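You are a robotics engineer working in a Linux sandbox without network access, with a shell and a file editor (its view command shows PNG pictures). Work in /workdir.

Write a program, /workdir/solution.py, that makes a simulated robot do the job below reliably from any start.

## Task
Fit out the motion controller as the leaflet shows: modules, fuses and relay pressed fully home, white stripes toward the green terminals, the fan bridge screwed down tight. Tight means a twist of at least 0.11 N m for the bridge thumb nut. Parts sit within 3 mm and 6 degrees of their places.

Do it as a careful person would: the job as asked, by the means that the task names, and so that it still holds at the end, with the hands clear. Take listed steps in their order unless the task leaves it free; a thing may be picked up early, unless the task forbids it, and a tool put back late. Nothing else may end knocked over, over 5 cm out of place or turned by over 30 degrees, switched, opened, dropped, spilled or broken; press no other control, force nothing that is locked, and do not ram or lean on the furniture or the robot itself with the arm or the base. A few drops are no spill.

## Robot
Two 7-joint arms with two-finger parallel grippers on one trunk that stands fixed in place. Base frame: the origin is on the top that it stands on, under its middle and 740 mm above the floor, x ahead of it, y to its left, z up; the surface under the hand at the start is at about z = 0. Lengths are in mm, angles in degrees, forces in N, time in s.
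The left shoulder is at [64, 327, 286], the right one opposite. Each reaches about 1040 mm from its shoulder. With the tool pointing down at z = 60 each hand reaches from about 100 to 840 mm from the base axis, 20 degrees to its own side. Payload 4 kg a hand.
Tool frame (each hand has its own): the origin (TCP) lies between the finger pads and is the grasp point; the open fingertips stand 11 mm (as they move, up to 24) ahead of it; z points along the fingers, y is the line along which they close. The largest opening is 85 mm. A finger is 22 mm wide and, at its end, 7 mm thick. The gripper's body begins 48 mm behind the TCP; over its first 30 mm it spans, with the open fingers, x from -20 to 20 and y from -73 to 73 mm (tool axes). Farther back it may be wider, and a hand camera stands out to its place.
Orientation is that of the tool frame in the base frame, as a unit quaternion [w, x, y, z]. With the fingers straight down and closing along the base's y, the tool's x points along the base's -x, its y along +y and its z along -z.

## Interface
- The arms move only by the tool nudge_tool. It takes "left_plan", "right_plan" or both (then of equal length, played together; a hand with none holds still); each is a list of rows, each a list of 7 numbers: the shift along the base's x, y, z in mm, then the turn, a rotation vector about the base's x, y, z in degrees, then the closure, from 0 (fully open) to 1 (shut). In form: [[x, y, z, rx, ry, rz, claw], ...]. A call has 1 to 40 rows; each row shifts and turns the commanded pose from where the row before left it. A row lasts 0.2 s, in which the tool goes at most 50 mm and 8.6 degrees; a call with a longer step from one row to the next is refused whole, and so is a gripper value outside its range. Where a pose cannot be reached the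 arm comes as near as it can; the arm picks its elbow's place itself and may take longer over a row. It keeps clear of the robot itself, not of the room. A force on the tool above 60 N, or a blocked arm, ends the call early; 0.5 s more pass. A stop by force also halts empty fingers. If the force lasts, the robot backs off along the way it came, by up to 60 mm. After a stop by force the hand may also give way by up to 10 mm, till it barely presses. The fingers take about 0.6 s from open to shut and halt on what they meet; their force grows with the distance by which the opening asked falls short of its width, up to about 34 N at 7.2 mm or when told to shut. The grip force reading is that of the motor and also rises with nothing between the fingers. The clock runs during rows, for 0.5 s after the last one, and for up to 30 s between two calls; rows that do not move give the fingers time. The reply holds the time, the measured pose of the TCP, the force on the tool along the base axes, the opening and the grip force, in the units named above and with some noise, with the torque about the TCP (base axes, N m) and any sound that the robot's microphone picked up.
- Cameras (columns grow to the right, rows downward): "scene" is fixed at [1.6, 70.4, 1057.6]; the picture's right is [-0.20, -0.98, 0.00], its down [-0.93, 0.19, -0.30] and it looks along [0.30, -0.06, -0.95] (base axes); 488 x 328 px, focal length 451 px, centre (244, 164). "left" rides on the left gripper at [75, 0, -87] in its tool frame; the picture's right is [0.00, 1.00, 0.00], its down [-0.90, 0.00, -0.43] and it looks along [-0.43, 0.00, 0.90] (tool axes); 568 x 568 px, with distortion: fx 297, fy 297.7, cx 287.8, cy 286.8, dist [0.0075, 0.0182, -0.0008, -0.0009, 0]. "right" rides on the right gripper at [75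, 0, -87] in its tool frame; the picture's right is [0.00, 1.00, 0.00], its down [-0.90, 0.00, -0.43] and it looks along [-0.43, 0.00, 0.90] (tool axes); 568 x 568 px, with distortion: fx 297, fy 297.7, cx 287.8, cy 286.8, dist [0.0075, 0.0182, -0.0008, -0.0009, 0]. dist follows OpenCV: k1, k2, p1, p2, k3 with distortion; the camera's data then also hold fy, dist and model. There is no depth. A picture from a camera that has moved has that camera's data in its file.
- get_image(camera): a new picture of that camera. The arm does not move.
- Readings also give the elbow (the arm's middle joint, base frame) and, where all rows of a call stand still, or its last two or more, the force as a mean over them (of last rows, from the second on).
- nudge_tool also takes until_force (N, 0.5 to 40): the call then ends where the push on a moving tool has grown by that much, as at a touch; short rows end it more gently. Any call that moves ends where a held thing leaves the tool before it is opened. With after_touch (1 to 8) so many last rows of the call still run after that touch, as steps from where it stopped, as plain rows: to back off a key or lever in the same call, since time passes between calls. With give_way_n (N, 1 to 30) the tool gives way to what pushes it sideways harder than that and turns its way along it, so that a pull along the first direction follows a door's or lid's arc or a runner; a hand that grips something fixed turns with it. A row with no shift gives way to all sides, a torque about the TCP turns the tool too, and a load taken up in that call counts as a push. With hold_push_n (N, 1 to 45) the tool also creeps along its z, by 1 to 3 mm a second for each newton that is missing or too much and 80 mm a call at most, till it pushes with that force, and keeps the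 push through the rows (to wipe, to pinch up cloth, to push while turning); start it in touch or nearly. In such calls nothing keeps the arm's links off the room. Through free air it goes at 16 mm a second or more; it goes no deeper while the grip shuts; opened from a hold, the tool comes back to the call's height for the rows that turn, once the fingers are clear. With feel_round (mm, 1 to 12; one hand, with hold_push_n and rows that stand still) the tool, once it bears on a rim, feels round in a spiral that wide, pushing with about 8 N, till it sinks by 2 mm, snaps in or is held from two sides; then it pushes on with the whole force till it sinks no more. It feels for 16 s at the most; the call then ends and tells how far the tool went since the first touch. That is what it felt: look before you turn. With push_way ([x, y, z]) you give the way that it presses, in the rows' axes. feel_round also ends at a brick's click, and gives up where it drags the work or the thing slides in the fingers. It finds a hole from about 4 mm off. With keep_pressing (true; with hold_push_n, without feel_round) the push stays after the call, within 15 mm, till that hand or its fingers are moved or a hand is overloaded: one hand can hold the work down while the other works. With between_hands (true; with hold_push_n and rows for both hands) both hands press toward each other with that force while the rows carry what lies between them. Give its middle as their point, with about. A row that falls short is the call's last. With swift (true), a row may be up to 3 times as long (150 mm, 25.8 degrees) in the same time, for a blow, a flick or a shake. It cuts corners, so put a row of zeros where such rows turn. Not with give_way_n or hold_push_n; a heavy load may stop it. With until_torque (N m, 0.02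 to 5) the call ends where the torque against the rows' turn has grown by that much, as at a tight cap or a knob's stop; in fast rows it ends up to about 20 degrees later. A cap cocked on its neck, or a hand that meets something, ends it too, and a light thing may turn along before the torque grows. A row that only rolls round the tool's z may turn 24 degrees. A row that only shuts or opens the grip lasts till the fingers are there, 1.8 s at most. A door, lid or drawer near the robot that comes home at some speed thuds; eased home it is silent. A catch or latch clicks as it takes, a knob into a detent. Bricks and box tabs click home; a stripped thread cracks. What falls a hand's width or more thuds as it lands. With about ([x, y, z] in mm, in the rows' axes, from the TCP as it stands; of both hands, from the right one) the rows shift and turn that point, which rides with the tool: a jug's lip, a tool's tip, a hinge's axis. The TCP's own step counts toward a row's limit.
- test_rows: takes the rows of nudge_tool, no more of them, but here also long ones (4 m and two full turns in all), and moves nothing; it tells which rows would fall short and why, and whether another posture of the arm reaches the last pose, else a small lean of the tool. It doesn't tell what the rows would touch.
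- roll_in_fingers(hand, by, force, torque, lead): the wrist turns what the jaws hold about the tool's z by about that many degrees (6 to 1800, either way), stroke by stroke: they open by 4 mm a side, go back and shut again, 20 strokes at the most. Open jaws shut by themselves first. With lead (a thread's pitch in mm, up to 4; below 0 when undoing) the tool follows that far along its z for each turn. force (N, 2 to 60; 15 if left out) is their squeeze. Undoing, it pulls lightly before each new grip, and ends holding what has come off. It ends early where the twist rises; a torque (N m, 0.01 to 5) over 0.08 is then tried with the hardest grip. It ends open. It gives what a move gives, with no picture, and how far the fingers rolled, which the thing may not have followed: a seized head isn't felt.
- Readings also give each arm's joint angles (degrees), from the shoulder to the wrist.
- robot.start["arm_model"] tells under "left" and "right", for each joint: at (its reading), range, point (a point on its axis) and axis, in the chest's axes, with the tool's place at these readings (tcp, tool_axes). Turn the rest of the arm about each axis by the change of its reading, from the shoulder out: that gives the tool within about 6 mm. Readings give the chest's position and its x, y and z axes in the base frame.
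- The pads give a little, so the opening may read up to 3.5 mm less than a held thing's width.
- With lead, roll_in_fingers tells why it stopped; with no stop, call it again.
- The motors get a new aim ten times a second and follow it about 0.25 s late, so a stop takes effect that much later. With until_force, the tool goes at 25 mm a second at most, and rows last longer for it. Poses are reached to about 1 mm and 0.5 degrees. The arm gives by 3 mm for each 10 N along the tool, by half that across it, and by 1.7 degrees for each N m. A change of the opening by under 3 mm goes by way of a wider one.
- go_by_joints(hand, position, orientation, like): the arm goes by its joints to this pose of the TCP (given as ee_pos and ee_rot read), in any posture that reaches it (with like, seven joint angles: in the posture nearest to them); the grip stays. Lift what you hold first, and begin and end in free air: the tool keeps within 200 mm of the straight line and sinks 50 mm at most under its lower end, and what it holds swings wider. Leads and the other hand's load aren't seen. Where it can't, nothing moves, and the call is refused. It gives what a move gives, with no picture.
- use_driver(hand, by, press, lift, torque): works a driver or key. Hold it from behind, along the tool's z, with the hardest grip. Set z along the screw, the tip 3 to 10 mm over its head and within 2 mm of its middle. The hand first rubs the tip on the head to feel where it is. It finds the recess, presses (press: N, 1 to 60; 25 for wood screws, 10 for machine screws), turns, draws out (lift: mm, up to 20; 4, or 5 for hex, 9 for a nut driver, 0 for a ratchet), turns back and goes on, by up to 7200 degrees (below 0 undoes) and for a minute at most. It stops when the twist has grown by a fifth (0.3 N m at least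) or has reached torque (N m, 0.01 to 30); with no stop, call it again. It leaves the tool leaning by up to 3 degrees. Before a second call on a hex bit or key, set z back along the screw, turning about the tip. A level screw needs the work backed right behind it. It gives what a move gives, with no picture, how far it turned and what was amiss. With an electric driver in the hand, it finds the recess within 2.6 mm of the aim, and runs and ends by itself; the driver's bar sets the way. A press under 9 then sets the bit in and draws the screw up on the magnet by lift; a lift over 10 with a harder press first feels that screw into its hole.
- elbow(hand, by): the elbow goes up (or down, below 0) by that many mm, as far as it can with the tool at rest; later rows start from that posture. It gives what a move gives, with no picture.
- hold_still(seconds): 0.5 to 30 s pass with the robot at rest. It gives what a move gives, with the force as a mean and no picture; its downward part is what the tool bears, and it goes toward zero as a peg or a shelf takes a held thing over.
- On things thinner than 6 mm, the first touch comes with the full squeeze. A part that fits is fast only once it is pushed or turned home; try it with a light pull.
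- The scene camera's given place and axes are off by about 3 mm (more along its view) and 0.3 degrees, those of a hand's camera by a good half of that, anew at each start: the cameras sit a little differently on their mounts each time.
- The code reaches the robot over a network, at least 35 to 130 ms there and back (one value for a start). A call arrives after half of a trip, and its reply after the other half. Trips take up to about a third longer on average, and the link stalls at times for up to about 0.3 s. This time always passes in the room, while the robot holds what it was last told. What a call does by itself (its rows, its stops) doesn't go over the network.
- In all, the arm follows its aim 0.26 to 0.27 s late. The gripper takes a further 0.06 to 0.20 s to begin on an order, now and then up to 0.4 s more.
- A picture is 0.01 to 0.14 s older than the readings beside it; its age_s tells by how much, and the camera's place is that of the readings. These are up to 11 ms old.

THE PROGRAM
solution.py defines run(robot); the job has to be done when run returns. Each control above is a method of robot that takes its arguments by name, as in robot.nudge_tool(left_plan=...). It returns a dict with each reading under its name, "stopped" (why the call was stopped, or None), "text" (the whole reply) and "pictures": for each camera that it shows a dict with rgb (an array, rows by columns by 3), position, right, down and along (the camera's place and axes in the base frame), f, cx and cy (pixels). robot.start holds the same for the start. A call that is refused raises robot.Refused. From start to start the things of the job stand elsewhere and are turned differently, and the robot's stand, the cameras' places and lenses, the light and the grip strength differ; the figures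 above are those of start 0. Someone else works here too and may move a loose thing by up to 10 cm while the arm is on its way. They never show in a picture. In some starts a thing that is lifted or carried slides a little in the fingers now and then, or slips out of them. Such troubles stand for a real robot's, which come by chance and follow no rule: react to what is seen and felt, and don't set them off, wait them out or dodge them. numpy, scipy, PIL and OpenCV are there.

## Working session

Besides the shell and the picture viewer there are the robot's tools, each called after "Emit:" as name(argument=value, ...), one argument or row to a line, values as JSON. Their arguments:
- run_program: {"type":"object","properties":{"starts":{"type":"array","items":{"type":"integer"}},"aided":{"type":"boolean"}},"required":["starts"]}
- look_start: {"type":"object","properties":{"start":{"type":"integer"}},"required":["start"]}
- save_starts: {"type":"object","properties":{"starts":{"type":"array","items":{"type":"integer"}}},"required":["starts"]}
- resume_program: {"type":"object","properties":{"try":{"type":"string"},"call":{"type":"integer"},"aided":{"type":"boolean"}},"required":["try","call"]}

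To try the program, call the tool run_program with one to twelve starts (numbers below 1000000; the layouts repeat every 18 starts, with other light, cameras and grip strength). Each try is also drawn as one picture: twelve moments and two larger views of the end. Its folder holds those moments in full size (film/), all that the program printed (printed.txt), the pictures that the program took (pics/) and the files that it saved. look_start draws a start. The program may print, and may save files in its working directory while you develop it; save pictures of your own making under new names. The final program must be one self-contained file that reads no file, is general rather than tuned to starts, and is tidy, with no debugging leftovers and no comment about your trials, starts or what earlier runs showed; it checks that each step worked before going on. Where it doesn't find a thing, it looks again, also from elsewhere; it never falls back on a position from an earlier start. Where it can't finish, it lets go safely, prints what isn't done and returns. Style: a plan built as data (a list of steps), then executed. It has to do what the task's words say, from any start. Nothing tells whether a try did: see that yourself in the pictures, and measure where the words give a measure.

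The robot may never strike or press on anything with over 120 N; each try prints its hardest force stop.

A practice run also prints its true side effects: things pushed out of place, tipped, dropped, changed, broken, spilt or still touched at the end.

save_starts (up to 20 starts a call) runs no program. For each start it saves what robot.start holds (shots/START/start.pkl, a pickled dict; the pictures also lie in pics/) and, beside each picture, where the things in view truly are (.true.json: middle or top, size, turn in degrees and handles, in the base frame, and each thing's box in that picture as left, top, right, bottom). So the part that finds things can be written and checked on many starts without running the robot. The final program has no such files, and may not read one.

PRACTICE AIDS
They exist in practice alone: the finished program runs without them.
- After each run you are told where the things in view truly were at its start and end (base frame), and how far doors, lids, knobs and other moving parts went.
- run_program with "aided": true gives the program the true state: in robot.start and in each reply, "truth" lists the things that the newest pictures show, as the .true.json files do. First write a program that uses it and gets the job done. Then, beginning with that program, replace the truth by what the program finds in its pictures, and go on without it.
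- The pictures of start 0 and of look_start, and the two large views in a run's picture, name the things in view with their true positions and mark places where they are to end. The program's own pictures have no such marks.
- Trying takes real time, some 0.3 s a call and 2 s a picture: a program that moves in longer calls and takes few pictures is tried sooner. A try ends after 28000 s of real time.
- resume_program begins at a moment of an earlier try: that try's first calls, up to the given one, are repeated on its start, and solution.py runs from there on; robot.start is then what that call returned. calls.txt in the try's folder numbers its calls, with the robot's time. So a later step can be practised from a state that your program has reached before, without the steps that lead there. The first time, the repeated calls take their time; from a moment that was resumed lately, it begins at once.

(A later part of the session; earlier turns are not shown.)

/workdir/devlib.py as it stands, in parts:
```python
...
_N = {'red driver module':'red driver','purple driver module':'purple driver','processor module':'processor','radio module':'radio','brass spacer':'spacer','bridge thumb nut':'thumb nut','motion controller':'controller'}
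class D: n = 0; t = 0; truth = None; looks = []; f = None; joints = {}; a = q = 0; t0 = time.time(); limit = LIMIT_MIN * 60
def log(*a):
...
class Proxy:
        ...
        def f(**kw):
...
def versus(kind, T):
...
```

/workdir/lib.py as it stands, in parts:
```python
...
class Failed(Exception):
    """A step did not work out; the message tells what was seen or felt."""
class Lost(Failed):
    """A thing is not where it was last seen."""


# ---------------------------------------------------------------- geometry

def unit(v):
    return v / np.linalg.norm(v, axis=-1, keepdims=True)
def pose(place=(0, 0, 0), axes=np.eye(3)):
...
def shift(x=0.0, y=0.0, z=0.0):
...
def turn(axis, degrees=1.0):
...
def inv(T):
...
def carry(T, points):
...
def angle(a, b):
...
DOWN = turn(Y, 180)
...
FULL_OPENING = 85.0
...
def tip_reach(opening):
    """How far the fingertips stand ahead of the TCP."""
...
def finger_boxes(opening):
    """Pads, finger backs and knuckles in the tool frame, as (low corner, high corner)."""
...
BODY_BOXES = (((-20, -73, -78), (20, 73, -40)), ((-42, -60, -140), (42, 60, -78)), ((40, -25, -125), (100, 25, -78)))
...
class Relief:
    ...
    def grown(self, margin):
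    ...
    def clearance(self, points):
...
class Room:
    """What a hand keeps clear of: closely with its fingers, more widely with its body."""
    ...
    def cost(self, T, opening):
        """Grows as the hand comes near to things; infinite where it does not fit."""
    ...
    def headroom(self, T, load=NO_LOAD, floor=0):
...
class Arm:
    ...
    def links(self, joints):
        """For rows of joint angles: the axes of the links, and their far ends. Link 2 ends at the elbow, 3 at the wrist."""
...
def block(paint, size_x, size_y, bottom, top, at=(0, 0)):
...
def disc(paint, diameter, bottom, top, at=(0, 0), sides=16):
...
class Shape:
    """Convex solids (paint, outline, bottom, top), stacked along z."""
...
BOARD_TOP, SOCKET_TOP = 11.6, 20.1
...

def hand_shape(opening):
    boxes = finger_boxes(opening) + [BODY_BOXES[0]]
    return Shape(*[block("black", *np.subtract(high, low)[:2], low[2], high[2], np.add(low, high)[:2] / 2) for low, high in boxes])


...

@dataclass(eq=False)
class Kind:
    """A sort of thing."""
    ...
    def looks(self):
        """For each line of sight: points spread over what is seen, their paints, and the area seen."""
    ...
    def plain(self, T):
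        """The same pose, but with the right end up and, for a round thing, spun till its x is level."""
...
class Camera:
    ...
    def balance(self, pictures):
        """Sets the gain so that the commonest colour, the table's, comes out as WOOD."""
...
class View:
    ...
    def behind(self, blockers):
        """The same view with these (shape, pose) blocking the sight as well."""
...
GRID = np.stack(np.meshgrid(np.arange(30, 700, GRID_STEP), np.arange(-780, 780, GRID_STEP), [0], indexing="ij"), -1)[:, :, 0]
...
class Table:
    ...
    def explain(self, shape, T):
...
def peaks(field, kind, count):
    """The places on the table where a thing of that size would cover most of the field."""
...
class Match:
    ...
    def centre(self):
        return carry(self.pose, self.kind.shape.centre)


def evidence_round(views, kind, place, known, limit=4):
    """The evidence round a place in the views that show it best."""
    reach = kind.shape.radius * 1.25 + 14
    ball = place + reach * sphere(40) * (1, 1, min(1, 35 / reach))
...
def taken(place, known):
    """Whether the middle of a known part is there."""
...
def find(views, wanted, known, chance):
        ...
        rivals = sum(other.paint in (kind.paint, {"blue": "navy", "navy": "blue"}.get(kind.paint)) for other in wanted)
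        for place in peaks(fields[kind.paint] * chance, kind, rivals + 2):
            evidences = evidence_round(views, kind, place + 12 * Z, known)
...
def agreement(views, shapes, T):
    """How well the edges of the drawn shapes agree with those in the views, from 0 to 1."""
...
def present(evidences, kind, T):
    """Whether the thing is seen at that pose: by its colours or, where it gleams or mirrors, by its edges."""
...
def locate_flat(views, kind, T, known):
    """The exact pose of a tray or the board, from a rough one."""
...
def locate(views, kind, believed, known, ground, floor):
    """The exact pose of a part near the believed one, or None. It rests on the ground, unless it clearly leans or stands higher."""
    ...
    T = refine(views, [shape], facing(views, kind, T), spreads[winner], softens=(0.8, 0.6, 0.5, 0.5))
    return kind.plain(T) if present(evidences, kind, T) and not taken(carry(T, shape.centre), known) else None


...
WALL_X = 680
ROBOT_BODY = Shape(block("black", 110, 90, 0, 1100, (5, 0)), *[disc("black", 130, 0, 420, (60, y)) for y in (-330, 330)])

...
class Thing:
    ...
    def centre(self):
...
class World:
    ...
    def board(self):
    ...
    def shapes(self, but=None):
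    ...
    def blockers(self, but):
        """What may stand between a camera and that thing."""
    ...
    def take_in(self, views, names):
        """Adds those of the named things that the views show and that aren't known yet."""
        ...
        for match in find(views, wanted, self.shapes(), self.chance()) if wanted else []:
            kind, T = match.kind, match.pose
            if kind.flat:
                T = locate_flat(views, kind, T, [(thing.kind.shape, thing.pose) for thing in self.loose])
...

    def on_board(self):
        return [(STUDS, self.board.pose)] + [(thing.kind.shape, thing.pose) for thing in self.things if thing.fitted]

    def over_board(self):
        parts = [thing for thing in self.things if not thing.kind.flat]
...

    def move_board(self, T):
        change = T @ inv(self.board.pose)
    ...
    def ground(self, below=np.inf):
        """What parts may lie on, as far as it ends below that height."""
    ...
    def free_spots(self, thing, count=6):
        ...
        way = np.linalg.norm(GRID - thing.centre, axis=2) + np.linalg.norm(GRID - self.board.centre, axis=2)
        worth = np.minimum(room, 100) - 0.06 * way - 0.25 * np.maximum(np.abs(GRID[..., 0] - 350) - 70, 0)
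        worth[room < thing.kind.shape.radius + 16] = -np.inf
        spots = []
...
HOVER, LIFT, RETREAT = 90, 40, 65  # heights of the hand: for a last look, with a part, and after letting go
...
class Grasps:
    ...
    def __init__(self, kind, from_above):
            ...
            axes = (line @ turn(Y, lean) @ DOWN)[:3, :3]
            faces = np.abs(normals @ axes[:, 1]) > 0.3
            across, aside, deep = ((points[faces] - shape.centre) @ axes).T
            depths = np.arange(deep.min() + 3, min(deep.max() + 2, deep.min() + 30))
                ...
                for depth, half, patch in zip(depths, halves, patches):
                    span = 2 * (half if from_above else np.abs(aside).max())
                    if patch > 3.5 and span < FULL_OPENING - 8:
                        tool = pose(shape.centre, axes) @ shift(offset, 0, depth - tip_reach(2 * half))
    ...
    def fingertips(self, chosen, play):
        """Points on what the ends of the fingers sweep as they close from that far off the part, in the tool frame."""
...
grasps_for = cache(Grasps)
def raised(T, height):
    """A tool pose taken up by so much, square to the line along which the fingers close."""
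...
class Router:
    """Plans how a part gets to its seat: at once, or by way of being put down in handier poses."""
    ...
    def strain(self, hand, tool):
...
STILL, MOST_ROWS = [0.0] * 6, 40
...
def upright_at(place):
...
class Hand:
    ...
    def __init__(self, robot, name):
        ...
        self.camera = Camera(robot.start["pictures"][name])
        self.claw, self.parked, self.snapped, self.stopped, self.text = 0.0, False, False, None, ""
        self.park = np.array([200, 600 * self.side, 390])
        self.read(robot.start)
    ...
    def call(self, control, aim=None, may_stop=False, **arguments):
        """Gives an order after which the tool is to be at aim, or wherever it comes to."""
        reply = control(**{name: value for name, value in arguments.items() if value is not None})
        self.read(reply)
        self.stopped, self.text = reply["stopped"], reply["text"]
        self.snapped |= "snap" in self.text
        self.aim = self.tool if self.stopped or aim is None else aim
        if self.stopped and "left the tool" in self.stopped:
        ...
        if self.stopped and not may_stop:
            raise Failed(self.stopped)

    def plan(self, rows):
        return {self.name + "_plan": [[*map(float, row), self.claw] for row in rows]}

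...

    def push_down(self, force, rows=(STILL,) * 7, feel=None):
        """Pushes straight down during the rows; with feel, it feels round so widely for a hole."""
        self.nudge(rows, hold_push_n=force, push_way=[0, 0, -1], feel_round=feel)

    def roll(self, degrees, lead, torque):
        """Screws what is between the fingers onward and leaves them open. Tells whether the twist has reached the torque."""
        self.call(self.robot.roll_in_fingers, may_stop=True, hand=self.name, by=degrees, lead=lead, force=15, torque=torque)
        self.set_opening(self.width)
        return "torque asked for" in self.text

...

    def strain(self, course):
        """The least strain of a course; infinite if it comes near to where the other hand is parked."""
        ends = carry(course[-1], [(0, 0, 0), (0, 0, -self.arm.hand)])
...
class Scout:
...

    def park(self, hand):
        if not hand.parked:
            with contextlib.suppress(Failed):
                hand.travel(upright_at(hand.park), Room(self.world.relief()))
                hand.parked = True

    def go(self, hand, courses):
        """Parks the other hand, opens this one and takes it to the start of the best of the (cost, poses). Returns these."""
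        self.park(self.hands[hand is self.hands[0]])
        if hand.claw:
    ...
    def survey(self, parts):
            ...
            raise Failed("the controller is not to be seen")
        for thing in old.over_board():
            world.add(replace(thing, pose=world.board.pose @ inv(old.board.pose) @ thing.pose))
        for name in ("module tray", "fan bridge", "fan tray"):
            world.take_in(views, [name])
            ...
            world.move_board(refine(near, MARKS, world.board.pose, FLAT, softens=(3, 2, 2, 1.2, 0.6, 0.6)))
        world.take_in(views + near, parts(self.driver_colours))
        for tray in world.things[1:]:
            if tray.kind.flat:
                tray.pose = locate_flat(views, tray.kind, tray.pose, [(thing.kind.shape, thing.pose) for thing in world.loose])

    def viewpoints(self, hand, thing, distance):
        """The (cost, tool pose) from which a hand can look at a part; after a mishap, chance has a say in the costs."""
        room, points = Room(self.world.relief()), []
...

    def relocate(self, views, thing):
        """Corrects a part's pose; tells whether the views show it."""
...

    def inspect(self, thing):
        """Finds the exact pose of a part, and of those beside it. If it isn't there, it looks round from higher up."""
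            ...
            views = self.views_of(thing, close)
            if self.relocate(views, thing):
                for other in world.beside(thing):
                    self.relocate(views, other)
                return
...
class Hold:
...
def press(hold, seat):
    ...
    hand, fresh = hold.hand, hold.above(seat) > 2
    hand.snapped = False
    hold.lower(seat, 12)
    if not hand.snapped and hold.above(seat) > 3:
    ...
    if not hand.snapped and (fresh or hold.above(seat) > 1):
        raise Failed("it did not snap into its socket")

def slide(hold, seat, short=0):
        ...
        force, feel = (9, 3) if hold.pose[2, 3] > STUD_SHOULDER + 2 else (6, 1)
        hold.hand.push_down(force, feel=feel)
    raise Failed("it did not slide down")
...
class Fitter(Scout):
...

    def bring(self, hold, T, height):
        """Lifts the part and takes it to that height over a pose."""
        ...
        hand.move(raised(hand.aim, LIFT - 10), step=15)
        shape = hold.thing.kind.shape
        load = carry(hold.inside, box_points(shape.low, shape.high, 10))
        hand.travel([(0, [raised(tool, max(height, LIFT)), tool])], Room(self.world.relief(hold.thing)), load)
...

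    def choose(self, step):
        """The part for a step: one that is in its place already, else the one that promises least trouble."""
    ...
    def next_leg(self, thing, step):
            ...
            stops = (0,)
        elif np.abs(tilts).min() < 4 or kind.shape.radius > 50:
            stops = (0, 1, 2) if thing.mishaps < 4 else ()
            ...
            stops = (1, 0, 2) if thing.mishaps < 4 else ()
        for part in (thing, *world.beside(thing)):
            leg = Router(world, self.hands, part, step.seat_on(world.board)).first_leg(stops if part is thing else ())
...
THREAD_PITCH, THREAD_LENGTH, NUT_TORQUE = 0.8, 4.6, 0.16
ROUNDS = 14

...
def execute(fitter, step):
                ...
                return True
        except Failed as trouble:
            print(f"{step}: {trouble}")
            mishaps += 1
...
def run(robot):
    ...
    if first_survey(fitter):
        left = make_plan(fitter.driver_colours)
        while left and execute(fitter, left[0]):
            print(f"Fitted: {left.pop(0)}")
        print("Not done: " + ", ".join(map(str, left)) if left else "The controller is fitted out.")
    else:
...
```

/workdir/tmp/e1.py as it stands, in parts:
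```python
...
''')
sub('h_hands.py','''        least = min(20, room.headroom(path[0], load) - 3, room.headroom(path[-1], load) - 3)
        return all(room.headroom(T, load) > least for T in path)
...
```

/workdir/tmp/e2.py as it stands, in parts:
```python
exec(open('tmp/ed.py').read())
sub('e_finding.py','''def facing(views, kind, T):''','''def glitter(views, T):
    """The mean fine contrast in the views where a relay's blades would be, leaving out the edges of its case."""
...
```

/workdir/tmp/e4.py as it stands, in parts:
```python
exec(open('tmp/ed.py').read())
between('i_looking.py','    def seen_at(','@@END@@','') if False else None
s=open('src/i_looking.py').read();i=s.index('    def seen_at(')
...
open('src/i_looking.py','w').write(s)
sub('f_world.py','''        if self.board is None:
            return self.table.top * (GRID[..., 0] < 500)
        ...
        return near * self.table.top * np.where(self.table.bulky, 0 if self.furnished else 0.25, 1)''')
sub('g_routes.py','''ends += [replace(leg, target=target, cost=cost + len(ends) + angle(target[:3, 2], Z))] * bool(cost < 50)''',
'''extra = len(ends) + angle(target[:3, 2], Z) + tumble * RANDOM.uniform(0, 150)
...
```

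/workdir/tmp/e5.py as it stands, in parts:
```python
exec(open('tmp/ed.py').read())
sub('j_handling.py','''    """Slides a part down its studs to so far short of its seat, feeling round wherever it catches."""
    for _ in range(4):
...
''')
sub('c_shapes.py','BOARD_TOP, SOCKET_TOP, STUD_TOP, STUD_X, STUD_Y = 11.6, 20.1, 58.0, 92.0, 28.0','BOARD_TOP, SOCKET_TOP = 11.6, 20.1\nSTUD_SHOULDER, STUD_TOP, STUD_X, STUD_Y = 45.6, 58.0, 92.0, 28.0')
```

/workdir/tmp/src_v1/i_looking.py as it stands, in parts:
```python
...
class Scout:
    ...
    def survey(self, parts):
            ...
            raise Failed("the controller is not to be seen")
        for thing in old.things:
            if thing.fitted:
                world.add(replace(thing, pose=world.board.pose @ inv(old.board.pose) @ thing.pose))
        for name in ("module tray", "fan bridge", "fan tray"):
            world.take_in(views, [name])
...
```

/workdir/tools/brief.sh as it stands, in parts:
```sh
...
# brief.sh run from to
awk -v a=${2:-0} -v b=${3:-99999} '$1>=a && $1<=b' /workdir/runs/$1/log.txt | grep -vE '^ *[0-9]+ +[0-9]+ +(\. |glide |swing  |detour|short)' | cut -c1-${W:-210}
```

View /workdir/tmp/m.png

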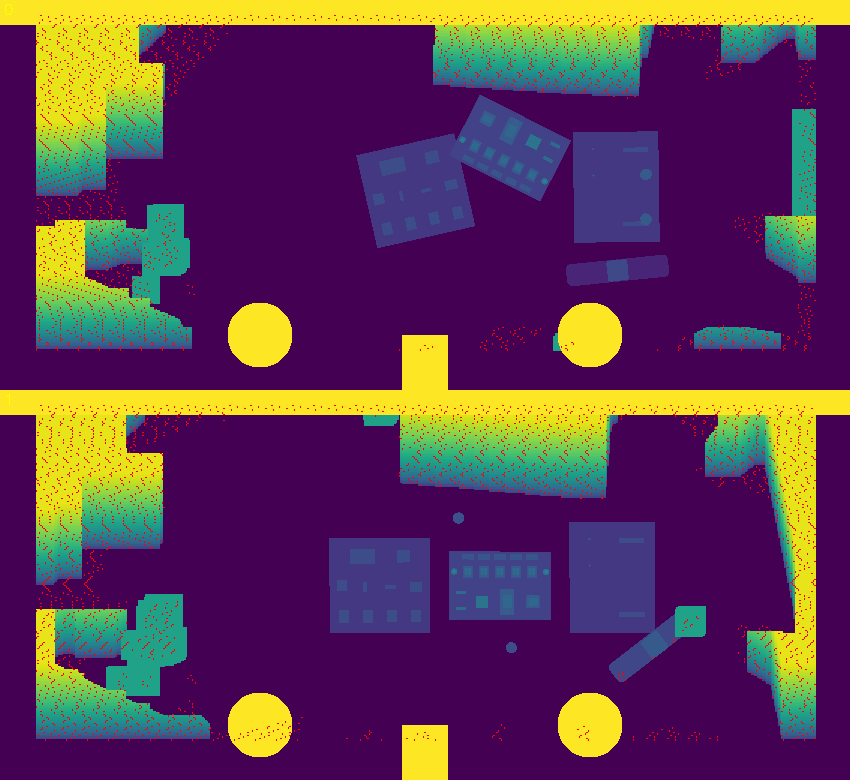

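View /workdir/tmp/m2.png

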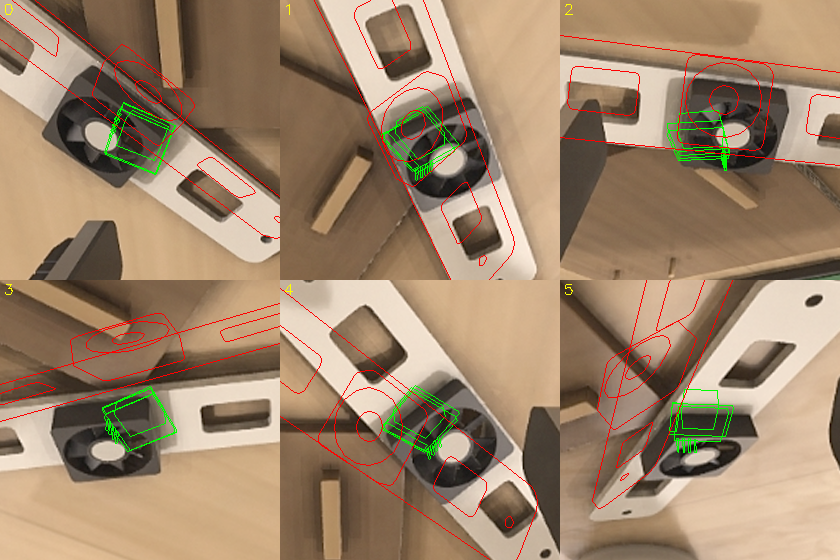

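```bash
cd /workdir && cat > tmp/t76.py <<'E'
import sys;sys.path.insert(0,'tools')
from replay import *
r=Run('020_start44');f=r.at(916);w=f.world
t=r.near('fan bridge');f.relocate(r.views(917,929),t)
R=Router(w,f.hands,t,r.step.seat_on(w.board));R.room,R.play=Room(R.relief,2),4
print(f.hands[0].arm.limits,f.hands[0].arm.hand,f.hands[0].arm.upper,f.hands[0].arm.fore)
for above in(True,False):
    g=grasps_for(t.kind,above)
    for fam in np.unique(g.families):
        k=np.flatnonzero(g.families==fam);tool=t.pose@g.tools[k[0]]
        if angle(tool[:3,2],-Z)<68:
            tools=t.pose@g.tools[k];tips=g.fingertips(k,4)@tools[:,:3,:3].transpose(0,2,1)+tools[:,None,:3,3]
            print(above,fam,len(k),(R.room.tight.clearance(tips)>.4).sum(),tool[:3,2],tool[:3,0],R.room.cost(tool,g.spans[k[0]]+8),[R.strain(h,tool) for h in f.hands])
E
OMP_NUM_THREADS=1 python3 tmp/t76.py
cat > tmp/t77.py <<'E'
import sys;sys.path.insert(0,'tools')
from replay import *
for d in sorted(glob.glob('runs/020_*')):
    r=Run(d[5:]);f=r.at(0);t=r.near('fan bridge');views=r.views(0,r.states[0])
    tr=[x for v in views for x in r.looks[v.n]['truth'] if x['name']=='fan bridge'][0]
    devlib.D.truth=[tr];print(d[-2:],versus(t.kind,t.pose))
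    t0=time.time();ok=f.relocate(views,t);print('   ',ok,versus(t.kind,t.pose),round(time.time()-t0))
E
OMP_NUM_THREADS=1 python3 tmp/t77.py
```

```text
[[-175.  175.]
 [-126.  126.]
 [-175.  175.]
 [   2.  145.]
 [-175.  175.]
 [-117.  117.]
 [-175.  175.]] 309.49999517065146 420.7762554203249 314.3415182783457
True 0 1 1 [ 0. -0. -1.] [-0.99 -0.1  -0.  ] inf [inf, np.float64(inf)]
True 1 1 1 [ 0. -0. -1.] [0.99 0.1  0.  ] 1.7830743648293517 [inf, np.float64(inf)]
True 2 1 1 [ 0. -0. -1.] [-0.1   0.99 -0.  ] inf [inf, np.float64(inf)]
True 3 1 1 [ 0. -0. -1.] [ 0.1  -0.99  0.  ] inf [inf, np.float64(inf)]
False 72 132 99 [ 0. -0. -1.] [-0.1   0.99 -0.  ] inf [inf, np.float64(inf)]
False 73 132 99 [ 0. -0. -1.] [ 0.1  -0.99  0.  ] inf [inf, np.float64(inf)]
False 74 228 103 [-0.02  0.17 -0.98] [-0.1   0.98  0.17] 2.135214106628024 [inf, np.float64(inf)]
False 75 228 103 [-0.02  0.17 -0.98] [ 0.1  -0.98 -0.17] 2.135214106628024 [inf, np.float64(inf)]
False 76 69 67 [-0.03  0.34 -0.94] [-0.1   0.93  0.34] 2.307067745945739 [inf, np.float64(inf)]
False 77 69 67 [-0.03  0.34 -0.94] [ 0.1  -0.93 -0.34] 2.307067745945739 [inf, np.float64(inf)]
False 140 69 67 [ 0.03 -0.34 -0.94] [-0.1   0.93 -0.34] inf [np.float64(inf), np.float64(inf)]
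False 141 69 67 [ 0.03 -0.34 -0.94] [ 0.1  -0.93  0.34] inf [np.float64(inf), np.float64(inf)]
False 142 228 103 [ 0.02 -0.17 -0.98] [-0.1   0.98 -0.17] inf [np.float64(inf), np.float64(inf)]
False 143 228 103 [ 0.02 -0.17 -0.98] [ 0.1  -0.98  0.17] inf [np.float64(inf), np.float64(inf)]
37 [ 434.35 -457.27   -6.  ] T131 yaw45 | err [  0.35  11.73 -21.  ] true T5 yaw43.0
    True [ 433.5  -468.99   13.76] T6 yaw-137 | err [-0.5   0.01 -1.24] true T5 yaw43.0 1
39 [ 374.45 -503.01   10.93] T2 yaw-90 | err [-0.55 -1.01 -3.07] true T3 yaw90.0
    True [ 373.91 -501.8    12.81] T4 yaw-90 | err [-1.09  0.2  -1.19] true T3 yaw90.0 1
42 [ 321.33 -408.9     2.03] T154 yaw180 | err [-26.67   6.1  -21.97] true T0 yaw0.0
    True [ 348.09 -415.03   23.37] T0 yaw0 | err [ 0.09 -0.03 -0.63] true T0 yaw0.0 2
44 [ 190.32 -384.43   10.78] T2 yaw96 | err [1.32 0.57 2.78] true T0 yaw96.0
    True [ 189.16 -384.98    7.23] T0 yaw96 | err [ 0.16  0.02 -0.77] true T0 yaw96.0 1
45 [ 351.63 -464.44   -6.75] T146 yaw95 | err [ -1.37   2.56 -21.75] true T4 yaw94.0
    True [ 352.74 -466.51   14.67] T4 yaw-86 | err [-0.26  0.49 -0.33] true T4 yaw94.0 1
46 [ 289.22 -377.96   11.03] T174 yaw-82 | err [  1.22 -29.96  -6.97] true T12 yaw-85.0
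    True [ 288.43 -347.77   17.29] T11 yaw-85 | err [ 0.43  0.23 -0.71] true T12 yaw-85.0 1
48 [ 390.49 -466.1    12.38] T171 yaw148 | err [-0.51  2.9  -0.62] true T5 yaw146.0
    True [ 390.62 -469.04   12.48] T4 yaw-34 | err [-0.38 -0.04 -0.52] true T5 yaw146.0 1
49 [ 292.47 -349.52   16.62] T6 yaw116 | err [ 0.47  0.48 -0.38] true T6 yaw-64.0
    True [ 292.46 -349.78   16.71] T6 yaw-64 | err [ 0.46  0.22 -0.29] true T6 yaw-64.0 1
50 [ 250.92 -452.64   -6.04] T138 yaw-41 | err [  8.92   6.36 -19.04] true T14 yaw139.0
    True [ 242.12 -458.46   12.5 ] T14 yaw139 | err [ 0.12  0.54 -0.5 ] true T14 yaw139.0 1
51 [ 255.46 -452.29   14.71] T2 yaw1 | err [-1.54 -0.29 -1.29] true T0 yaw-179.0
    True [ 256.56 -451.74   15.09] T0 yaw1 | err [-0.44  0.26 -0.91] true T0 yaw-179.0 1
52 [ 327.89 -250.12    7.5 ] T0 yaw175 | err [-0.11 -0.12 -0.5 ] true T0 yaw-5.0
    True [ 328.18 -249.92    7.2 ] T0 yaw175 | err [ 0.18  0.08 -0.8 ] true T0 yaw-5.0 1
53 [ 410.66 -369.75   13.37] T18 yaw36 | err [-0.34  1.25 -4.63] true T15 yaw-144.0
    True [ 410.74 -370.42   16.92] T16 yaw36 | err [-0.26  0.58 -1.08] true T15 yaw-144.0 1
```

```bash
cd /workdir && cat > tmp/t78.py <<'E'
import sys,re;sys.path.insert(0,'tools')
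from replay import *
for d in sorted(glob.glob('runs/020_*'))[int(sys.argv[1])::2]:
    r=Run(d[5:]);L=open(d+'/log.txt').read().split('\n')
    for a in r.states:
        m=[l for l in L if ' locate ' in l and int(l.split()[0])>a]
        if not m: continue
        b=int(m[0].split()[0]);f=r.at(a);vs=r.views(a+1,b)
        if len(vs)!=3: continue
        try: t=f.choose(r.step)
        except Failed: continue
        if f.relocate(vs,t):
            q=devlib.D.q;print(d[-2:],a,t.kind.name.replace(' ','_'),f'{q:.2f}',f'{agreement([v.behind(f.world.blockers(t)) for v in vs],[t.kind.shape],t.pose):.2f}',versus(t.kind,t.pose),flush=True)
E
(OMP_NUM_THREADS=1 python3 tmp/t78.py 0 > tmp/o78a.txt 2>&1 &) ; OMP_NUM_THREADS=1 timeout 560 python3 tmp/t78.py 1 > tmp/o78b.txt 2>&1; sleep 20; cat tmp/o78?.txt | wc -l;  cat tmp/o78?.txt | sort -k5 -n | head -24 | cut -c1-150
```

```text
283
50 419 radio 1.50 0.25 [ 256.22 -462.07   17.55] T180 yaw155 | err [-150.78 -453.07   -0.45] true T0 yaw27.0
50 463 radio 1.72 0.37 [ 230.6  -469.78    9.55] T180 yaw-44 | err [-176.4  -460.78   -8.45] true T0 yaw27.0
50 476 radio 1.65 0.43 [ 232.06 -468.8     9.55] T180 yaw136 | err [-174.94 -459.8    -8.45] true T0 yaw27.0
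50 441 radio 1.55 0.47 [ 232.91 -467.52    9.55] T180 yaw147 | err [-174.09 -458.52   -8.45] true T0 yaw27.0
42 562 yellow_fuse 1.05 0.58 [389.42 103.    10.53] T87 yaw94 | err [ 3.42 -0.    7.53] true T87 yaw106.0
45 367 purple_driver 1.40 0.69 [ 139.48 -146.54    9.56] T108 yaw-90 | err [ 0.48 -0.54 -0.44] true T109 yaw-89.0
45 121 purple_driver 2.31 0.72 [209.14 -95.95  11.05] T0 yaw-59 | err [0.14 0.05 0.05] true T0 yaw-59.0
52 474 relay 1.72 0.73 [372.03 542.75  11.9 ] T90 yaw-35 | err [ 0.03 -0.25 -0.1 ] true T90 yaw-180.0
37 505 processor 2.27 0.74 [402.33 290.87   9.5 ] T0 yaw60 | err [ 0.33 -0.13 -0.5 ] true T0 yaw60.0
45 732 purple_driver 1.53 0.74 [ 139.51 -146.36    9.56] T108 yaw-90 | err [ 0.51 -0.36 -0.44] true T109 yaw-89.0
45 919 purple_driver 1.70 0.74 [ 138.95 -146.18    9.52] T108 yaw-90 | err [-0.05 -0.18 -0.48] true T109 yaw-89.0
48 268 purple_driver 2.39 0.74 [308.06 285.02  11.05] T0 yaw-9 | err [0.06 0.02 0.05] true T0 yaw-9.0
37 477 processor 2.26 0.75 [407.93 206.29  13.28] T20 yaw133 | err [-0.07  0.29  0.28] true T21 yaw134.0
44 154 red_driver 1.82 0.75 [458.88 108.83   7.39] T97 yaw-126 | err [-0.12 -0.17 -0.61] true T98 yaw53.0
45 1242 purple_driver 1.79 0.75 [ 139.42 -146.47    9.56] T108 yaw-90 | err [ 0.42 -0.47 -0.44] true T109 yaw-89.0
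45 1370 purple_driver 1.46 0.75 [ 139.52 -146.25    9.56] T108 yaw-90 | err [ 0.52 -0.25 -0.44] true T109 yaw-89.0
51 183 red_driver 2.02 0.75 [218.03 118.16  11.05] T0 yaw-35 | err [0.03 0.16 0.05] true T0 yaw-35.0
37 254 purple_driver 2.24 0.76 [302.66 287.02  11.05] T0 yaw30 | err [0.66 0.02 0.05] true T0 yaw30.0
37 618 fan_bridge 1.89 0.76 [ 434.11 -468.28   14.08] T5 yaw-137 | err [ 0.11  0.72 -0.92] true T5 yaw43.0
44 1324 fan_bridge 1.76 0.76 [ 189.13 -385.29    6.88] T0 yaw-84 | err [ 0.13 -0.29 -1.12] true T0 yaw96.0
45 532 purple_driver 2.27 0.76 [423.09 290.82  11.05] T0 yaw-61 | err [ 0.09 -0.18  0.05] true T0 yaw-61.0
46 443 relay 1.39 0.76 [468.33 234.98  15.13] T0 yaw74 | err [-0.67 -0.02  0.13] true T0 yaw74.0
48 556 relay 1.22 0.76 [282.33 342.29  11.9 ] T90 yaw33 | err [ 0.33  0.29 -0.1 ] true T90 yaw120.0
50 602 processor 1.91 0.76 [448.24 136.09  13.3 ] T18 yaw12 | err [-0.76  0.09  0.3 ] true T21 yaw13.0
```

```bash
cd /workdir && cat tmp/ed.py && cat > tmp/e80.py <<'E'
exec(open('tmp/ed.py').read())
# --- hands
sub('h_hands.py','''        self.claw, self.parked, self.snapped, self.stopped, self.text = 0.0, False, False, None, ""
''','''        self.claw, self.parked, self.stopped, self.sounds = 0.0, False, None, set()
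''')
sub('h_hands.py','''        """Gives an order after which the tool is to be at aim, or wherever it comes to."""''','''        """Gives an order after which the tool is to be at aim, or wherever it comes to. Returns the reply."""''')
sub('h_hands.py','''        self.stopped, self.text = reply["stopped"], reply["text"]
        self.snapped |= "snap" in self.text
''','''        self.stopped = reply["stopped"]
        self.sounds |= {sound for sound in ("snap", "pop") if sound in reply["text"]}
''')
sub('h_hands.py','''            raise Failed(self.stopped)

''','''            raise Failed(self.stopped)
        return reply

''')
sub('h_hands.py','''    def push_down(self, force, rows=(STILL,) * 7, feel=None):
        """Pushes straight down during the rows; with feel, it feels round so widely for a hole."""
        self.nudge(rows, hold_push_n=force, push_way=[0, 0, -1], feel_round=feel)
''','''    def push_down(self, force, rows=7, **options):
        self.nudge([STILL] * rows, hold_push_n=force, push_way=[0, 0, -1], **options)

    def weigh(self):
        return -self.call(self.robot.hold_still, self.aim, seconds=2.5)[self.name + "_mean force"][2]
''')
sub('h_hands.py','''        self.call(self.robot.roll_in_fingers, may_stop=True,''','''        reply = self.call(self.robot.roll_in_fingers, may_stop=True,''')
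sub('h_hands.py','''"torque asked for" in self.text''','''"torque asked for" in reply["text"]''')
sub('h_hands.py','''    def strain(self, course):
''','''    def shapes(self):
        """Gripper, wrist and forearm, each as (shape, pose)."""
        axes, ends = self.arm.links(self.joints[None])
        return [(hand_shape(self.width), self.tool), (WRIST, self.tool), (FOREARM, pose(ends[0, 2], axes[0, 3]))]

    def strain(self, course):
''')
sub('c_shapes.py','''def hand_shape(opening):
    boxes = finger_boxes(opening) + [BODY_BOXES[0]]
    return Shape(*[block("black", *np.subtract(high, low)[:2], low[2], high[2], np.add(low, high)[:2] / 2) for low, high in boxes])
''','''def blocks(boxes):
    return [block("black", *np.subtract(high, low)[:2], low[2], high[2], np.add(low, high)[:2] / 2) for low, high in boxes]


def hand_shape(opening):
    return Shape(*blocks(finger_boxes(opening)), *blocks(BODY_BOXES[:1]))


WRIST = Shape(*blocks(BODY_BOXES[1:]), disc("white", 120, -370, -140))
FOREARM = Shape(disc("white", 120, 0, 315))
''')
# --- finding
sub('e_finding.py','''        for place in peaks(fields[kind.paint] * chance, kind, rivals + 2):''','''        for place in peaks(fields[kind.paint] * chance, kind, rivals + (2 if kind.shape.radius > 50 else 5)):''')
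sub('e_finding.py','''    return kind.plain(T) if present(evidences, kind, T) and not taken(carry(T, shape.centre), known) else None
''','''    sure = present(evidences, kind, T) and agreement(views, [shape], T) > 0.52
    return kind.plain(T) if sure and not taken(carry(T, shape.centre), known) else None
''')
# --- world
sub('f_world.py','''ROBOT_BODY = Shape(block("black", 110, 90, 0, 1100, (5, 0)), *[disc("black", 130, 0, 420, (60, y)) for y in (-330, 330)])''',
'''ROBOT_BODY = Shape(block("black", 110, 90, 0, 1100, (5, 0)), block("black", 130, 660, 0, 420, (-80, 0)),
                   *[disc("black", 130, 0, 420, (60, y)) for y in (-330, 330)])''')
between('f_world.py','''            kind, T = match.kind, match.pose
''','''    def on_board(self):''','''            thing = Thing(match.kind, match.pose)
            if thing.kind.shape.radius > 50:
                self.relocate(views, thing)
            self.add(thing)

    def add(self, thing):
        self.things.append(thing)
        self.table.explain(thing.kind.shape, thing.pose)

    def relocate(self, views, thing):
        """Corrects a thing's pose; tells whether the views show it."""
        if thing.kind.flat:
            T = locate_flat(views, thing.kind, thing.pose, [(part.kind.shape, part.pose) for part in self.loose])
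        else:
            views = [view.behind(self.blockers(thing)) for view in views]
            T = locate(views, thing.kind, thing.pose, self.shapes(thing), self.ground(), self.ground(BOARD_TOP + 1).grown(-2))
        if T is not None:
            thing.pose = T
            self.table.explain(thing.kind.shape, T)
        return T is not None

    def recall(self, old):
        """Takes over what an earlier survey's world knew of the mishaps with parts that still lie where they did."""
        for thing, before in itertools.product(self.loose, old.loose):
            if thing.kind is before.kind and np.linalg.norm(thing.centre - before.centre) < 15:
                thing.fetched, thing.mishaps, thing.misses = before.fetched, before.mishaps, before.misses

''')
sub('f_world.py','''        worth = np.minimum(room, 100) - 0.06 * way - 0.25 * np.maximum(np.abs(GRID[..., 0] - 350) - 70, 0)
''','''        worth = np.minimum(room, 100) - 0.06 * way - np.interp(GRID[..., 0], (100, 240, 280, 420, 700), (250, 10, 0, 0, 70))
''')
# --- routes
sub('g_routes.py','''            faces = np.abs(normals @ axes[:, 1]) > 0.3
''','''            faces = (np.abs(normals @ axes[:, 1]) > 0.3) & (np.linalg.norm(points - shape.centre, axis=1) < 36)
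''')
sub('g_routes.py','''                    span = 2 * (half if from_above else np.abs(aside).max())
''','''                    span = 2 * half if from_above else np.ptp(shape.corners @ axes[:, 1])
''')
# --- looking
sub('i_looking.py','''    def park(self, hand):
        if not hand.parked:
            with contextlib.suppress(Failed):
                hand.travel(upright_at(hand.park), Room(self.world.relief()))
''','''    def other(self, hand):
        return self.hands[hand is self.hands[0]]

    def park(self, hand, room=None):
        if not hand.parked:
            with contextlib.suppress(Failed):
                hand.travel(upright_at(hand.park), room or Room(self.world.relief()))
''')
sub('i_looking.py','''        self.park(self.hands[hand is self.hands[0]])''','''        self.park(self.other(hand))''')
between('i_looking.py','''        world.take_in(views + near, parts(self.driver_colours))
''','''    def viewpoints(''','''        world.take_in(views + near, parts(self.driver_colours))
        world.recall(old)
        for thing in world.things[1:]:
            if thing.kind.shape.radius > 50:
                world.relocate(views, thing)

''')
between('i_looking.py','''    def relocate(self, views, thing):''','''    def inspect(self, thing):''','')
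sub('i_looking.py','if self.relocate(views, thing):','if world.relocate(views, thing):')
sub('i_looking.py','self.relocate(views, other)','world.relocate(views, other)')
# --- handling
sub('j_handling.py','''@dataclass
class Hold:''','''HEAVIEST = 1.1  # more than any part weighs


@dataclass
class Hold:''')
between('j_handling.py','''    hand.snapped = False
''','''        raise Failed("it did not snap''','''    hand.sounds.discard("snap")
    hold.lower(seat, 12)
    if "snap" not in hand.sounds and hold.above(seat) > 3:
        hand.push_down(18, feel_round=3)
    if hold.above(seat) < 4:
        hand.push_down(14, rows=4)
    if "snap" not in hand.sounds and hold.above(seat) < 4:
        hand.push_down(28)
    if "snap" not in hand.sounds and (fresh or hold.above(seat) > 1):
''')
sub('j_handling.py','hold.hand.push_down(force, feel=feel)','hold.hand.push_down(force, feel_round=feel)')
between('j_handling.py','''    def bring(self, hold, T, height):''','''        shape = hold.thing.kind.shape
        load =''','''    def ways_onto(self, tray, part, hand, room):
        """The (cost, poses) by which a hand's shut fingers come aslant to just over a free place on a tray, near to a part."""
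        ticks, courses = range(-72, 73, 18), []
        spots = [spot for spot in carry(tray.pose, [(x, y, tray.kind.shape.high[2] + 10) for x in ticks for y in ticks])
                 if all(np.linalg.norm((spot - other.centre)[:2]) > other.kind.shape.radius + 16 for other in self.world.loose)]
        spots.sort(key=lambda spot: np.linalg.norm(spot - part.centre) + np.linalg.norm(spot - tray.centre))
        for yaw, lean, roll in itertools.product(range(20, 161, 35), (25, 40), range(0, 360, 90)):
            slant = turn(Z, hand.side * yaw) @ turn(Y, lean) @ DOWN @ turn(Z, roll) @ shift(z=-tip_reach(0))
            for rank, T in enumerate(shift(*spot) @ slant for spot in spots):
                if room.cost(T, 0) < 5 and room.headroom(T @ shift(z=-90)) > 30:
                    courses.append((2 * rank + room.cost(T, 0), [T @ shift(z=-90), T]))
                    break
        return courses

    def unplug(self, hold, tray):
        """Pulls a part out of its holder while the other hand keeps the tray down."""
        hand, helper, relief = hold.hand, self.other(hold.hand), self.world.relief()
        for shape, T in hand.shapes():
            relief.add(shape, T)
        room = Room(relief)
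        try:
            clear, over = helper.travel(self.ways_onto(tray, hold.thing, helper, room), room)
            try:
                helper.grip(0)
                helper.move(over, shift(z=-22) @ over, step=5, touch=4)
                helper.push_down(15, keep_pressing=True)
                hand.move(raised(hand.aim, 16), step=3, touch=25)
                hand.sounds.discard("pop")
            finally:
                helper.move(over, clear, step=15)
                helper.grip(FULL_OPENING)
        finally:
            self.park(helper, room)

    def comes_free(self, hold):
        """Lifts the part a little, and sets it back if something holds it or comes along."""
        hand = hold.hand
        hand.move(raised(hand.aim, 10), step=5, touch=5)
        if hand.stopped or hand.weigh() > HEAVIEST:
            hand.move(shift(z=-min(hold.above(hold.leg.start), 26)) @ hand.aim, step=3, touch=6)
            return False
        return True

    def take_up(self, hold):
        """Gets the part clear of the table, or of its holder on a tray."""
        hold.thing.driven = False
        if not self.comes_free(hold):
            trays = [thing for thing in self.world.things[1:] if thing.kind.flat and thing.bears(hold.thing)]
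            if trays:
                self.unplug(hold, trays[0])
            if not self.comes_free(hold):
                raise Stuck("it is stuck")

    def bring(self, hold, T, height):
        """Lifts the part and takes it to that height over a pose."""
        hand, tool = hold.hand, hold.tool_for(T)
        self.take_up(hold)
        hand.move(raised(hand.aim, LIFT - 10), step=15)
''')
sub('j_handling.py','''        except Failed:
            if hold.firm and not step.entered(self.world.board, hold.pose):''','''        except Failed as trouble:
            if hold.firm and not isinstance(trouble, Stuck) and not step.entered(self.world.board, hold.pose):''')
sub('a_geometry.py','''    """A thing is not where it was last seen."""
''','''    """A thing is not where it was last seen."""


class Stuck(Failed):
    """A part doesn't come away."""
''')
sub('f_world.py','''        return carry(self.pose, self.kind.shape.centre)

''','''        return carry(self.pose, self.kind.shape.centre)

    def bears(self, part):
        return not part.kind.flat and np.all(np.abs(carry(inv(self.pose), part.centre)[:2]) < self.kind.shape.high[:2])

''')
between('f_world.py','''    def over_board(self):''','''    def move_board''','')
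sub('i_looking.py','''        for thing in old.over_board():
            world.add(replace(thing, pose=world.board.pose @ inv(old.board.pose) @ thing.pose))
''','''        for thing in old.things:
            if old.board.bears(thing):
                world.add(replace(thing, pose=world.board.pose @ inv(old.board.pose) @ thing.pose))
''')
between('j_handling.py','''        elif np.abs(tilts).min() < 4 or''','''        for part in (thing, *world.beside''','''        elif thing.mishaps % 6 >= 4:
            stops = ()
        else:
            stops = (0, 1, 2) if np.abs(tilts).min() < 4 or kind.shape.radius > 50 else (1, 0, 2)
''')
sub('j_handling.py','''    def choose(self, step):''','''    def left_of(self, plan):
        """The steps that aren't done. After a pop, which tells that something has left its socket, all are pressed anew."""
        plugs = [step.part for step in plan if step.means is press]
        for hand in (hand for hand in self.hands if "pop" in hand.sounds):
            hand.sounds.discard("pop")
            for thing in (thing for thing in self.world.things if thing.kind.name in plugs):
                thing.driven = thing.fitted = False
        fitted = [thing for thing in self.world.things if thing.fitted]
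        return [step for step in plan if not any(t.kind.name == step.part and step.home(self.world.board, t.pose) for t in fitted)]

    def choose(self, step):''')
sub('k_plan.py','''        left = make_plan(fitter.driver_colours)
        while left and execute(fitter, left[0]):
            print(f"Fitted: {left.pop(0)}")
''','''        left = plan = make_plan(fitter.driver_colours)
        for _ in range(3 * len(plan)):
            if not (left and execute(fitter, left[0])):
                break
            print(f"Fitted: {left[0]}")
            left = fitter.left_of(plan)
''')
sub('k_plan.py','ROUNDS = 14','ROUNDS = 18')
E
python3 tmp/e80.py && tools/dev.sh && python3 -c "import devlib" && sed -n '/def take_in/,/def on_board/p' src/f_world.py | head -20; grep -n "def on_board\|def inspect\|def viewpoints\|def move_board\|load = carry\|did not snap\|for part in (thing" lib.py
```

```text
def sub(p,old,new,count=1):
    s=open('/workdir/src/'+p).read();assert s.count(old)>=1,(p,old);open('/workdir/src/'+p,'w').write(s.replace(old,new,count))
def between(p,a,b,new):
    s=open('/workdir/src/'+p).read();i=s.index(a);j=s.index(b,i) if b else len(s);open('/workdir/src/'+p,'w').write(s[:i]+new+s[j:])
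    def take_in(self, views, names):
        """Adds those of the named things that the views show and that aren't known yet."""
        known = [thing.kind.name for thing in self.things]
        wanted = [KINDS[name] for name in dict.fromkeys(names) for _ in range(names.count(name) - known.count(name))]
        for match in find(views, wanted, self.shapes(), self.chance()) if wanted else []:
            thing = Thing(match.kind, match.pose)
            if thing.kind.shape.radius > 50:
                self.relocate(views, thing)
            self.add(thing)

    def add(self, thing):
        self.things.append(thing)
        self.table.explain(thing.kind.shape, thing.pose)

    def relocate(self, views, thing):
        """Corrects a thing's pose; tells whether the views show it."""
        if thing.kind.flat:
            T = locate_flat(views, thing.kind, thing.pose, [(part.kind.shape, part.pose) for part in self.loose])
        else:
            views = [view.behind(self.blockers(thing)) for view in views]
1242:    def on_board(self):
1245:    def move_board(self, T):
1805:    def viewpoints(self, hand, thing, distance):
1830:    def inspect(self, thing):
1917:        raise Failed("it did not snap into its socket")
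2028:        load = carry(hold.inside, box_points(shape.low, shape.high, 10))
2122:        for part in (thing, *world.beside(thing)):
```

```bash
cd /workdir && cat > tmp/e81.py <<'E'
exec(open('tmp/ed.py').read())
between('j_handling.py','''    def comes_free(self, hold):''','''    def bring(''','''    def take_up(self, hold):
        """Gets the part a little way off the table, or out of its holder on a tray."""
        hand, start = hold.hand, hold.hand.aim
        hold.thing.driven = False
        trays = [thing for thing in self.world.things[1:] if thing.kind.flat and thing.bears(hold.thing)]
        for tray in (*trays, None):
            hand.move(raised(hand.aim, 10), step=5, touch=5)
            if not hand.stopped and hand.weigh() < HEAVIEST:
                return
            hand.move(start, step=3)
            if tray:
                self.unplug(hold, tray)
        raise Stuck("it is stuck")

''')
E
python3 tmp/e81.py && tools/dev.sh && cat > tmp/t79.py <<'E'
import sys;sys.path.insert(0,'tools')
from replay import *
for d in sys.argv[1:]:
    r=Run(d.replace('runs/',''));f=r.f;views=r.views(0,r.states[0]);T={}
    for v in views:
        for x in r.looks[v.n]['truth']: T[x['name'],tuple(np.round(x['centre'],-1))]=x
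    devlib.D.truth=list(T.values())
    def ov(h):
        vs=[v for v in views[:12] if v.camera is h.camera];h.camera.balance([v.rgb for v in vs]);return vs
    f.overview=ov;f.board_views=lambda h:[v.behind(f.world.on_board()) for v in views[12:] if v.camera is h.camera]
    t0=time.time();f.survey(parts_for);print(d[-2:],len(views),len(f.world.things),round(time.time()-t0),flush=True)
    for t in f.world.loose:
        ts=[x for x in devlib.D.truth if _N.get(x['name'],x['name'])==t.kind.name];e=min([np.linalg.norm(t.centre-x['centre']) for x in ts] or [99])
        if e>6 or t.kind.name=='fan bridge': print('   ',t.kind.name,versus(t.kind,t.pose))
E
(OMP_NUM_THREADS=1 python3 tmp/t79.py runs/020_start{37,39,42,44,45,46} > tmp/o79.txt 2>&1 &); OMP_NUM_THREADS=1 python3 tmp/t79.py runs/020_start{48,49,50,51,52,53}; sleep 15; cat tmp/o79.txt
cat > tmp/t76.py <<'E'
import sys;sys.path.insert(0,'tools')
from replay import *
devlib.D.f=sys.stdout
for name,a,b in (('020_start44',916,929),('020_start50',743,756)):
    r=Run(name);f=r.at(a);w=f.world
    t=r.near('fan bridge');w.relocate(r.views(a+1,b),t);f.next_leg(t,r.step)
E
OMP_NUM_THREADS=1 python3 tmp/t76.py
```

```text
48 20 18 29
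37 20 18 30
Traceback (most recent call last):
  File "/workdir/tmp/t79.py", line 13, in <module>
    ts=[x for x in devlib.D.truth if _N.get(x['name'],x['name'])==t.kind.name];e=min([np.linalg.norm(t.centre-x['centre']) for x in ts] or [99])
                                     ^^
NameError: name '_N' is not defined
 916   1570 locate fan bridge q1.9 a0.77 [ 189.15 -385.13    6.71] T0 yaw-84 | err [ 0.15 -0.13 -1.29] true T0 yaw96.0 3s
 916   1570 leg right to [ 411. -591.    0.] c47+3 tilts 40,40 w36-43 o51.8 grasp [-18.13   0.    29.11] 1s
 743   1205 locate fan bridge q1.8 a0.85 [ 220.71 -458.99   11.9 ] T13 yaw-52 | err [ 0.71  0.01 -0.1 ] true T13 yaw128.0 1s
 743   1205 leg right to [ 372. -582.    0.] c33+1 tilts 24,20 w36-43 o51.8 grasp [-4.9   0.   29.72] 1sTraceback (most recent call last):
  File "/workdir/tmp/t79.py", line 13, in <module>
    ts=[x for x in devlib.D.truth if _N.get(x['name'],x['name'])==t.kind.name];e=min([np.linalg.norm(t.centre-x['centre']) for x in ts] or [99])
                                     ^^
NameError: name '_N' is not defined
```

```bash
cd /workdir && sed -i 's/if _N.get/if devlib._N.get/' tmp/t79.py; (OMP_NUM_THREADS=1 python3 tmp/t79.py runs/020_start{37,39,42,44,45,46} > tmp/o79.txt 2>&1 &); OMP_NUM_THREADS=1 python3 tmp/t79.py runs/020_start{48,49,50,51,52,53}; sleep 15; cat tmp/o79.txt
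cat > tmp/exp.py <<'E'
w=fitter.world
cands=[(t,s) for s in plan for t in w.loose if t.kind.name==s.part and t.kind.name in('processor','yellow fuse')]
thing,step=max(cands,key=lambda c:c[0].centre[2])
print(execute(fitter,step),[str(s) for s in fitter.left_of(plan)])
E
echo "15, [], 0" > tmp/dev.txt; tools/dev.sh
```

```text
48 20 18 31
    fan bridge [ 390.64 -469.04   12.44] T4 yaw-34 | err [-0.36 -0.04 -0.56] true T5 yaw146.0
49 20 18 28
    fan bridge [ 292.47 -349.78   16.72] T6 yaw116 | err [ 0.47  0.22 -0.28] true T6 yaw-64.0
50 20 18 27
    fan bridge [ 242.07 -458.44   12.49] T14 yaw-41 | err [ 0.07  0.56 -0.51] true T14 yaw139.0
    relay [309.74 -26.94  21.29] T149 yaw8 | err [ 0.74 -0.94  9.29] true T90 yaw-7.0
51 20 18 27
    fan bridge [ 256.47 -451.7    14.64] T0 yaw1 | err [-0.53  0.3  -1.36] true T0 yaw-179.0
52 20 18 34
    fan bridge [ 328.18 -249.92    7.2 ] T0 yaw175 | err [ 0.18  0.08 -0.8 ] true T0 yaw-5.0
    relay [147.59 402.76  18.94] T165 yaw-111 | err [-2.41 -2.24  6.94] true T90 yaw-7.0
53 20 18 30
    fan bridge [ 410.72 -370.39   16.94] T16 yaw36 | err [-0.28  0.61 -1.06] true T15 yaw-144.0
37 20 18 35
    fan bridge [ 433.51 -468.99   13.76] T6 yaw43 | err [-0.49  0.01 -1.24] true T5 yaw43.0
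    relay [ 520.17 -191.03   28.26] T101 yaw45 | err [298.17 -90.03  13.26] true T0 yaw-150.0
39 20 18 27
    fan bridge [ 373.9  -501.8    12.83] T4 yaw-90 | err [-1.1   0.2  -1.17] true T3 yaw90.0
42 20 18 26
    fan bridge [ 348.08 -415.04   23.41] T0 yaw0 | err [ 0.08 -0.04 -0.59] true T0 yaw0.0
44 20 18 29
    fan bridge [ 189.16 -384.98    7.22] T0 yaw96 | err [ 0.16  0.02 -0.78] true T0 yaw96.0
45 20 18 32
    fan bridge [ 352.74 -466.52   14.64] T4 yaw94 | err [-0.26  0.48 -0.36] true T4 yaw94.0
    processor [198.66 105.    21.56] T33 yaw120 | err [ 0.66 -0.   11.56] true T0 yaw-51.0
    relay [373.89 142.06  18.13] T14 yaw5 | err [ 2.89  0.06 -5.87] true T7 yaw94.0
46 20 18 31
    fan bridge [ 288.08 -347.84   17.17] T8 yaw95 | err [ 0.08  0.16 -0.83] true T12 yaw-85.0
```

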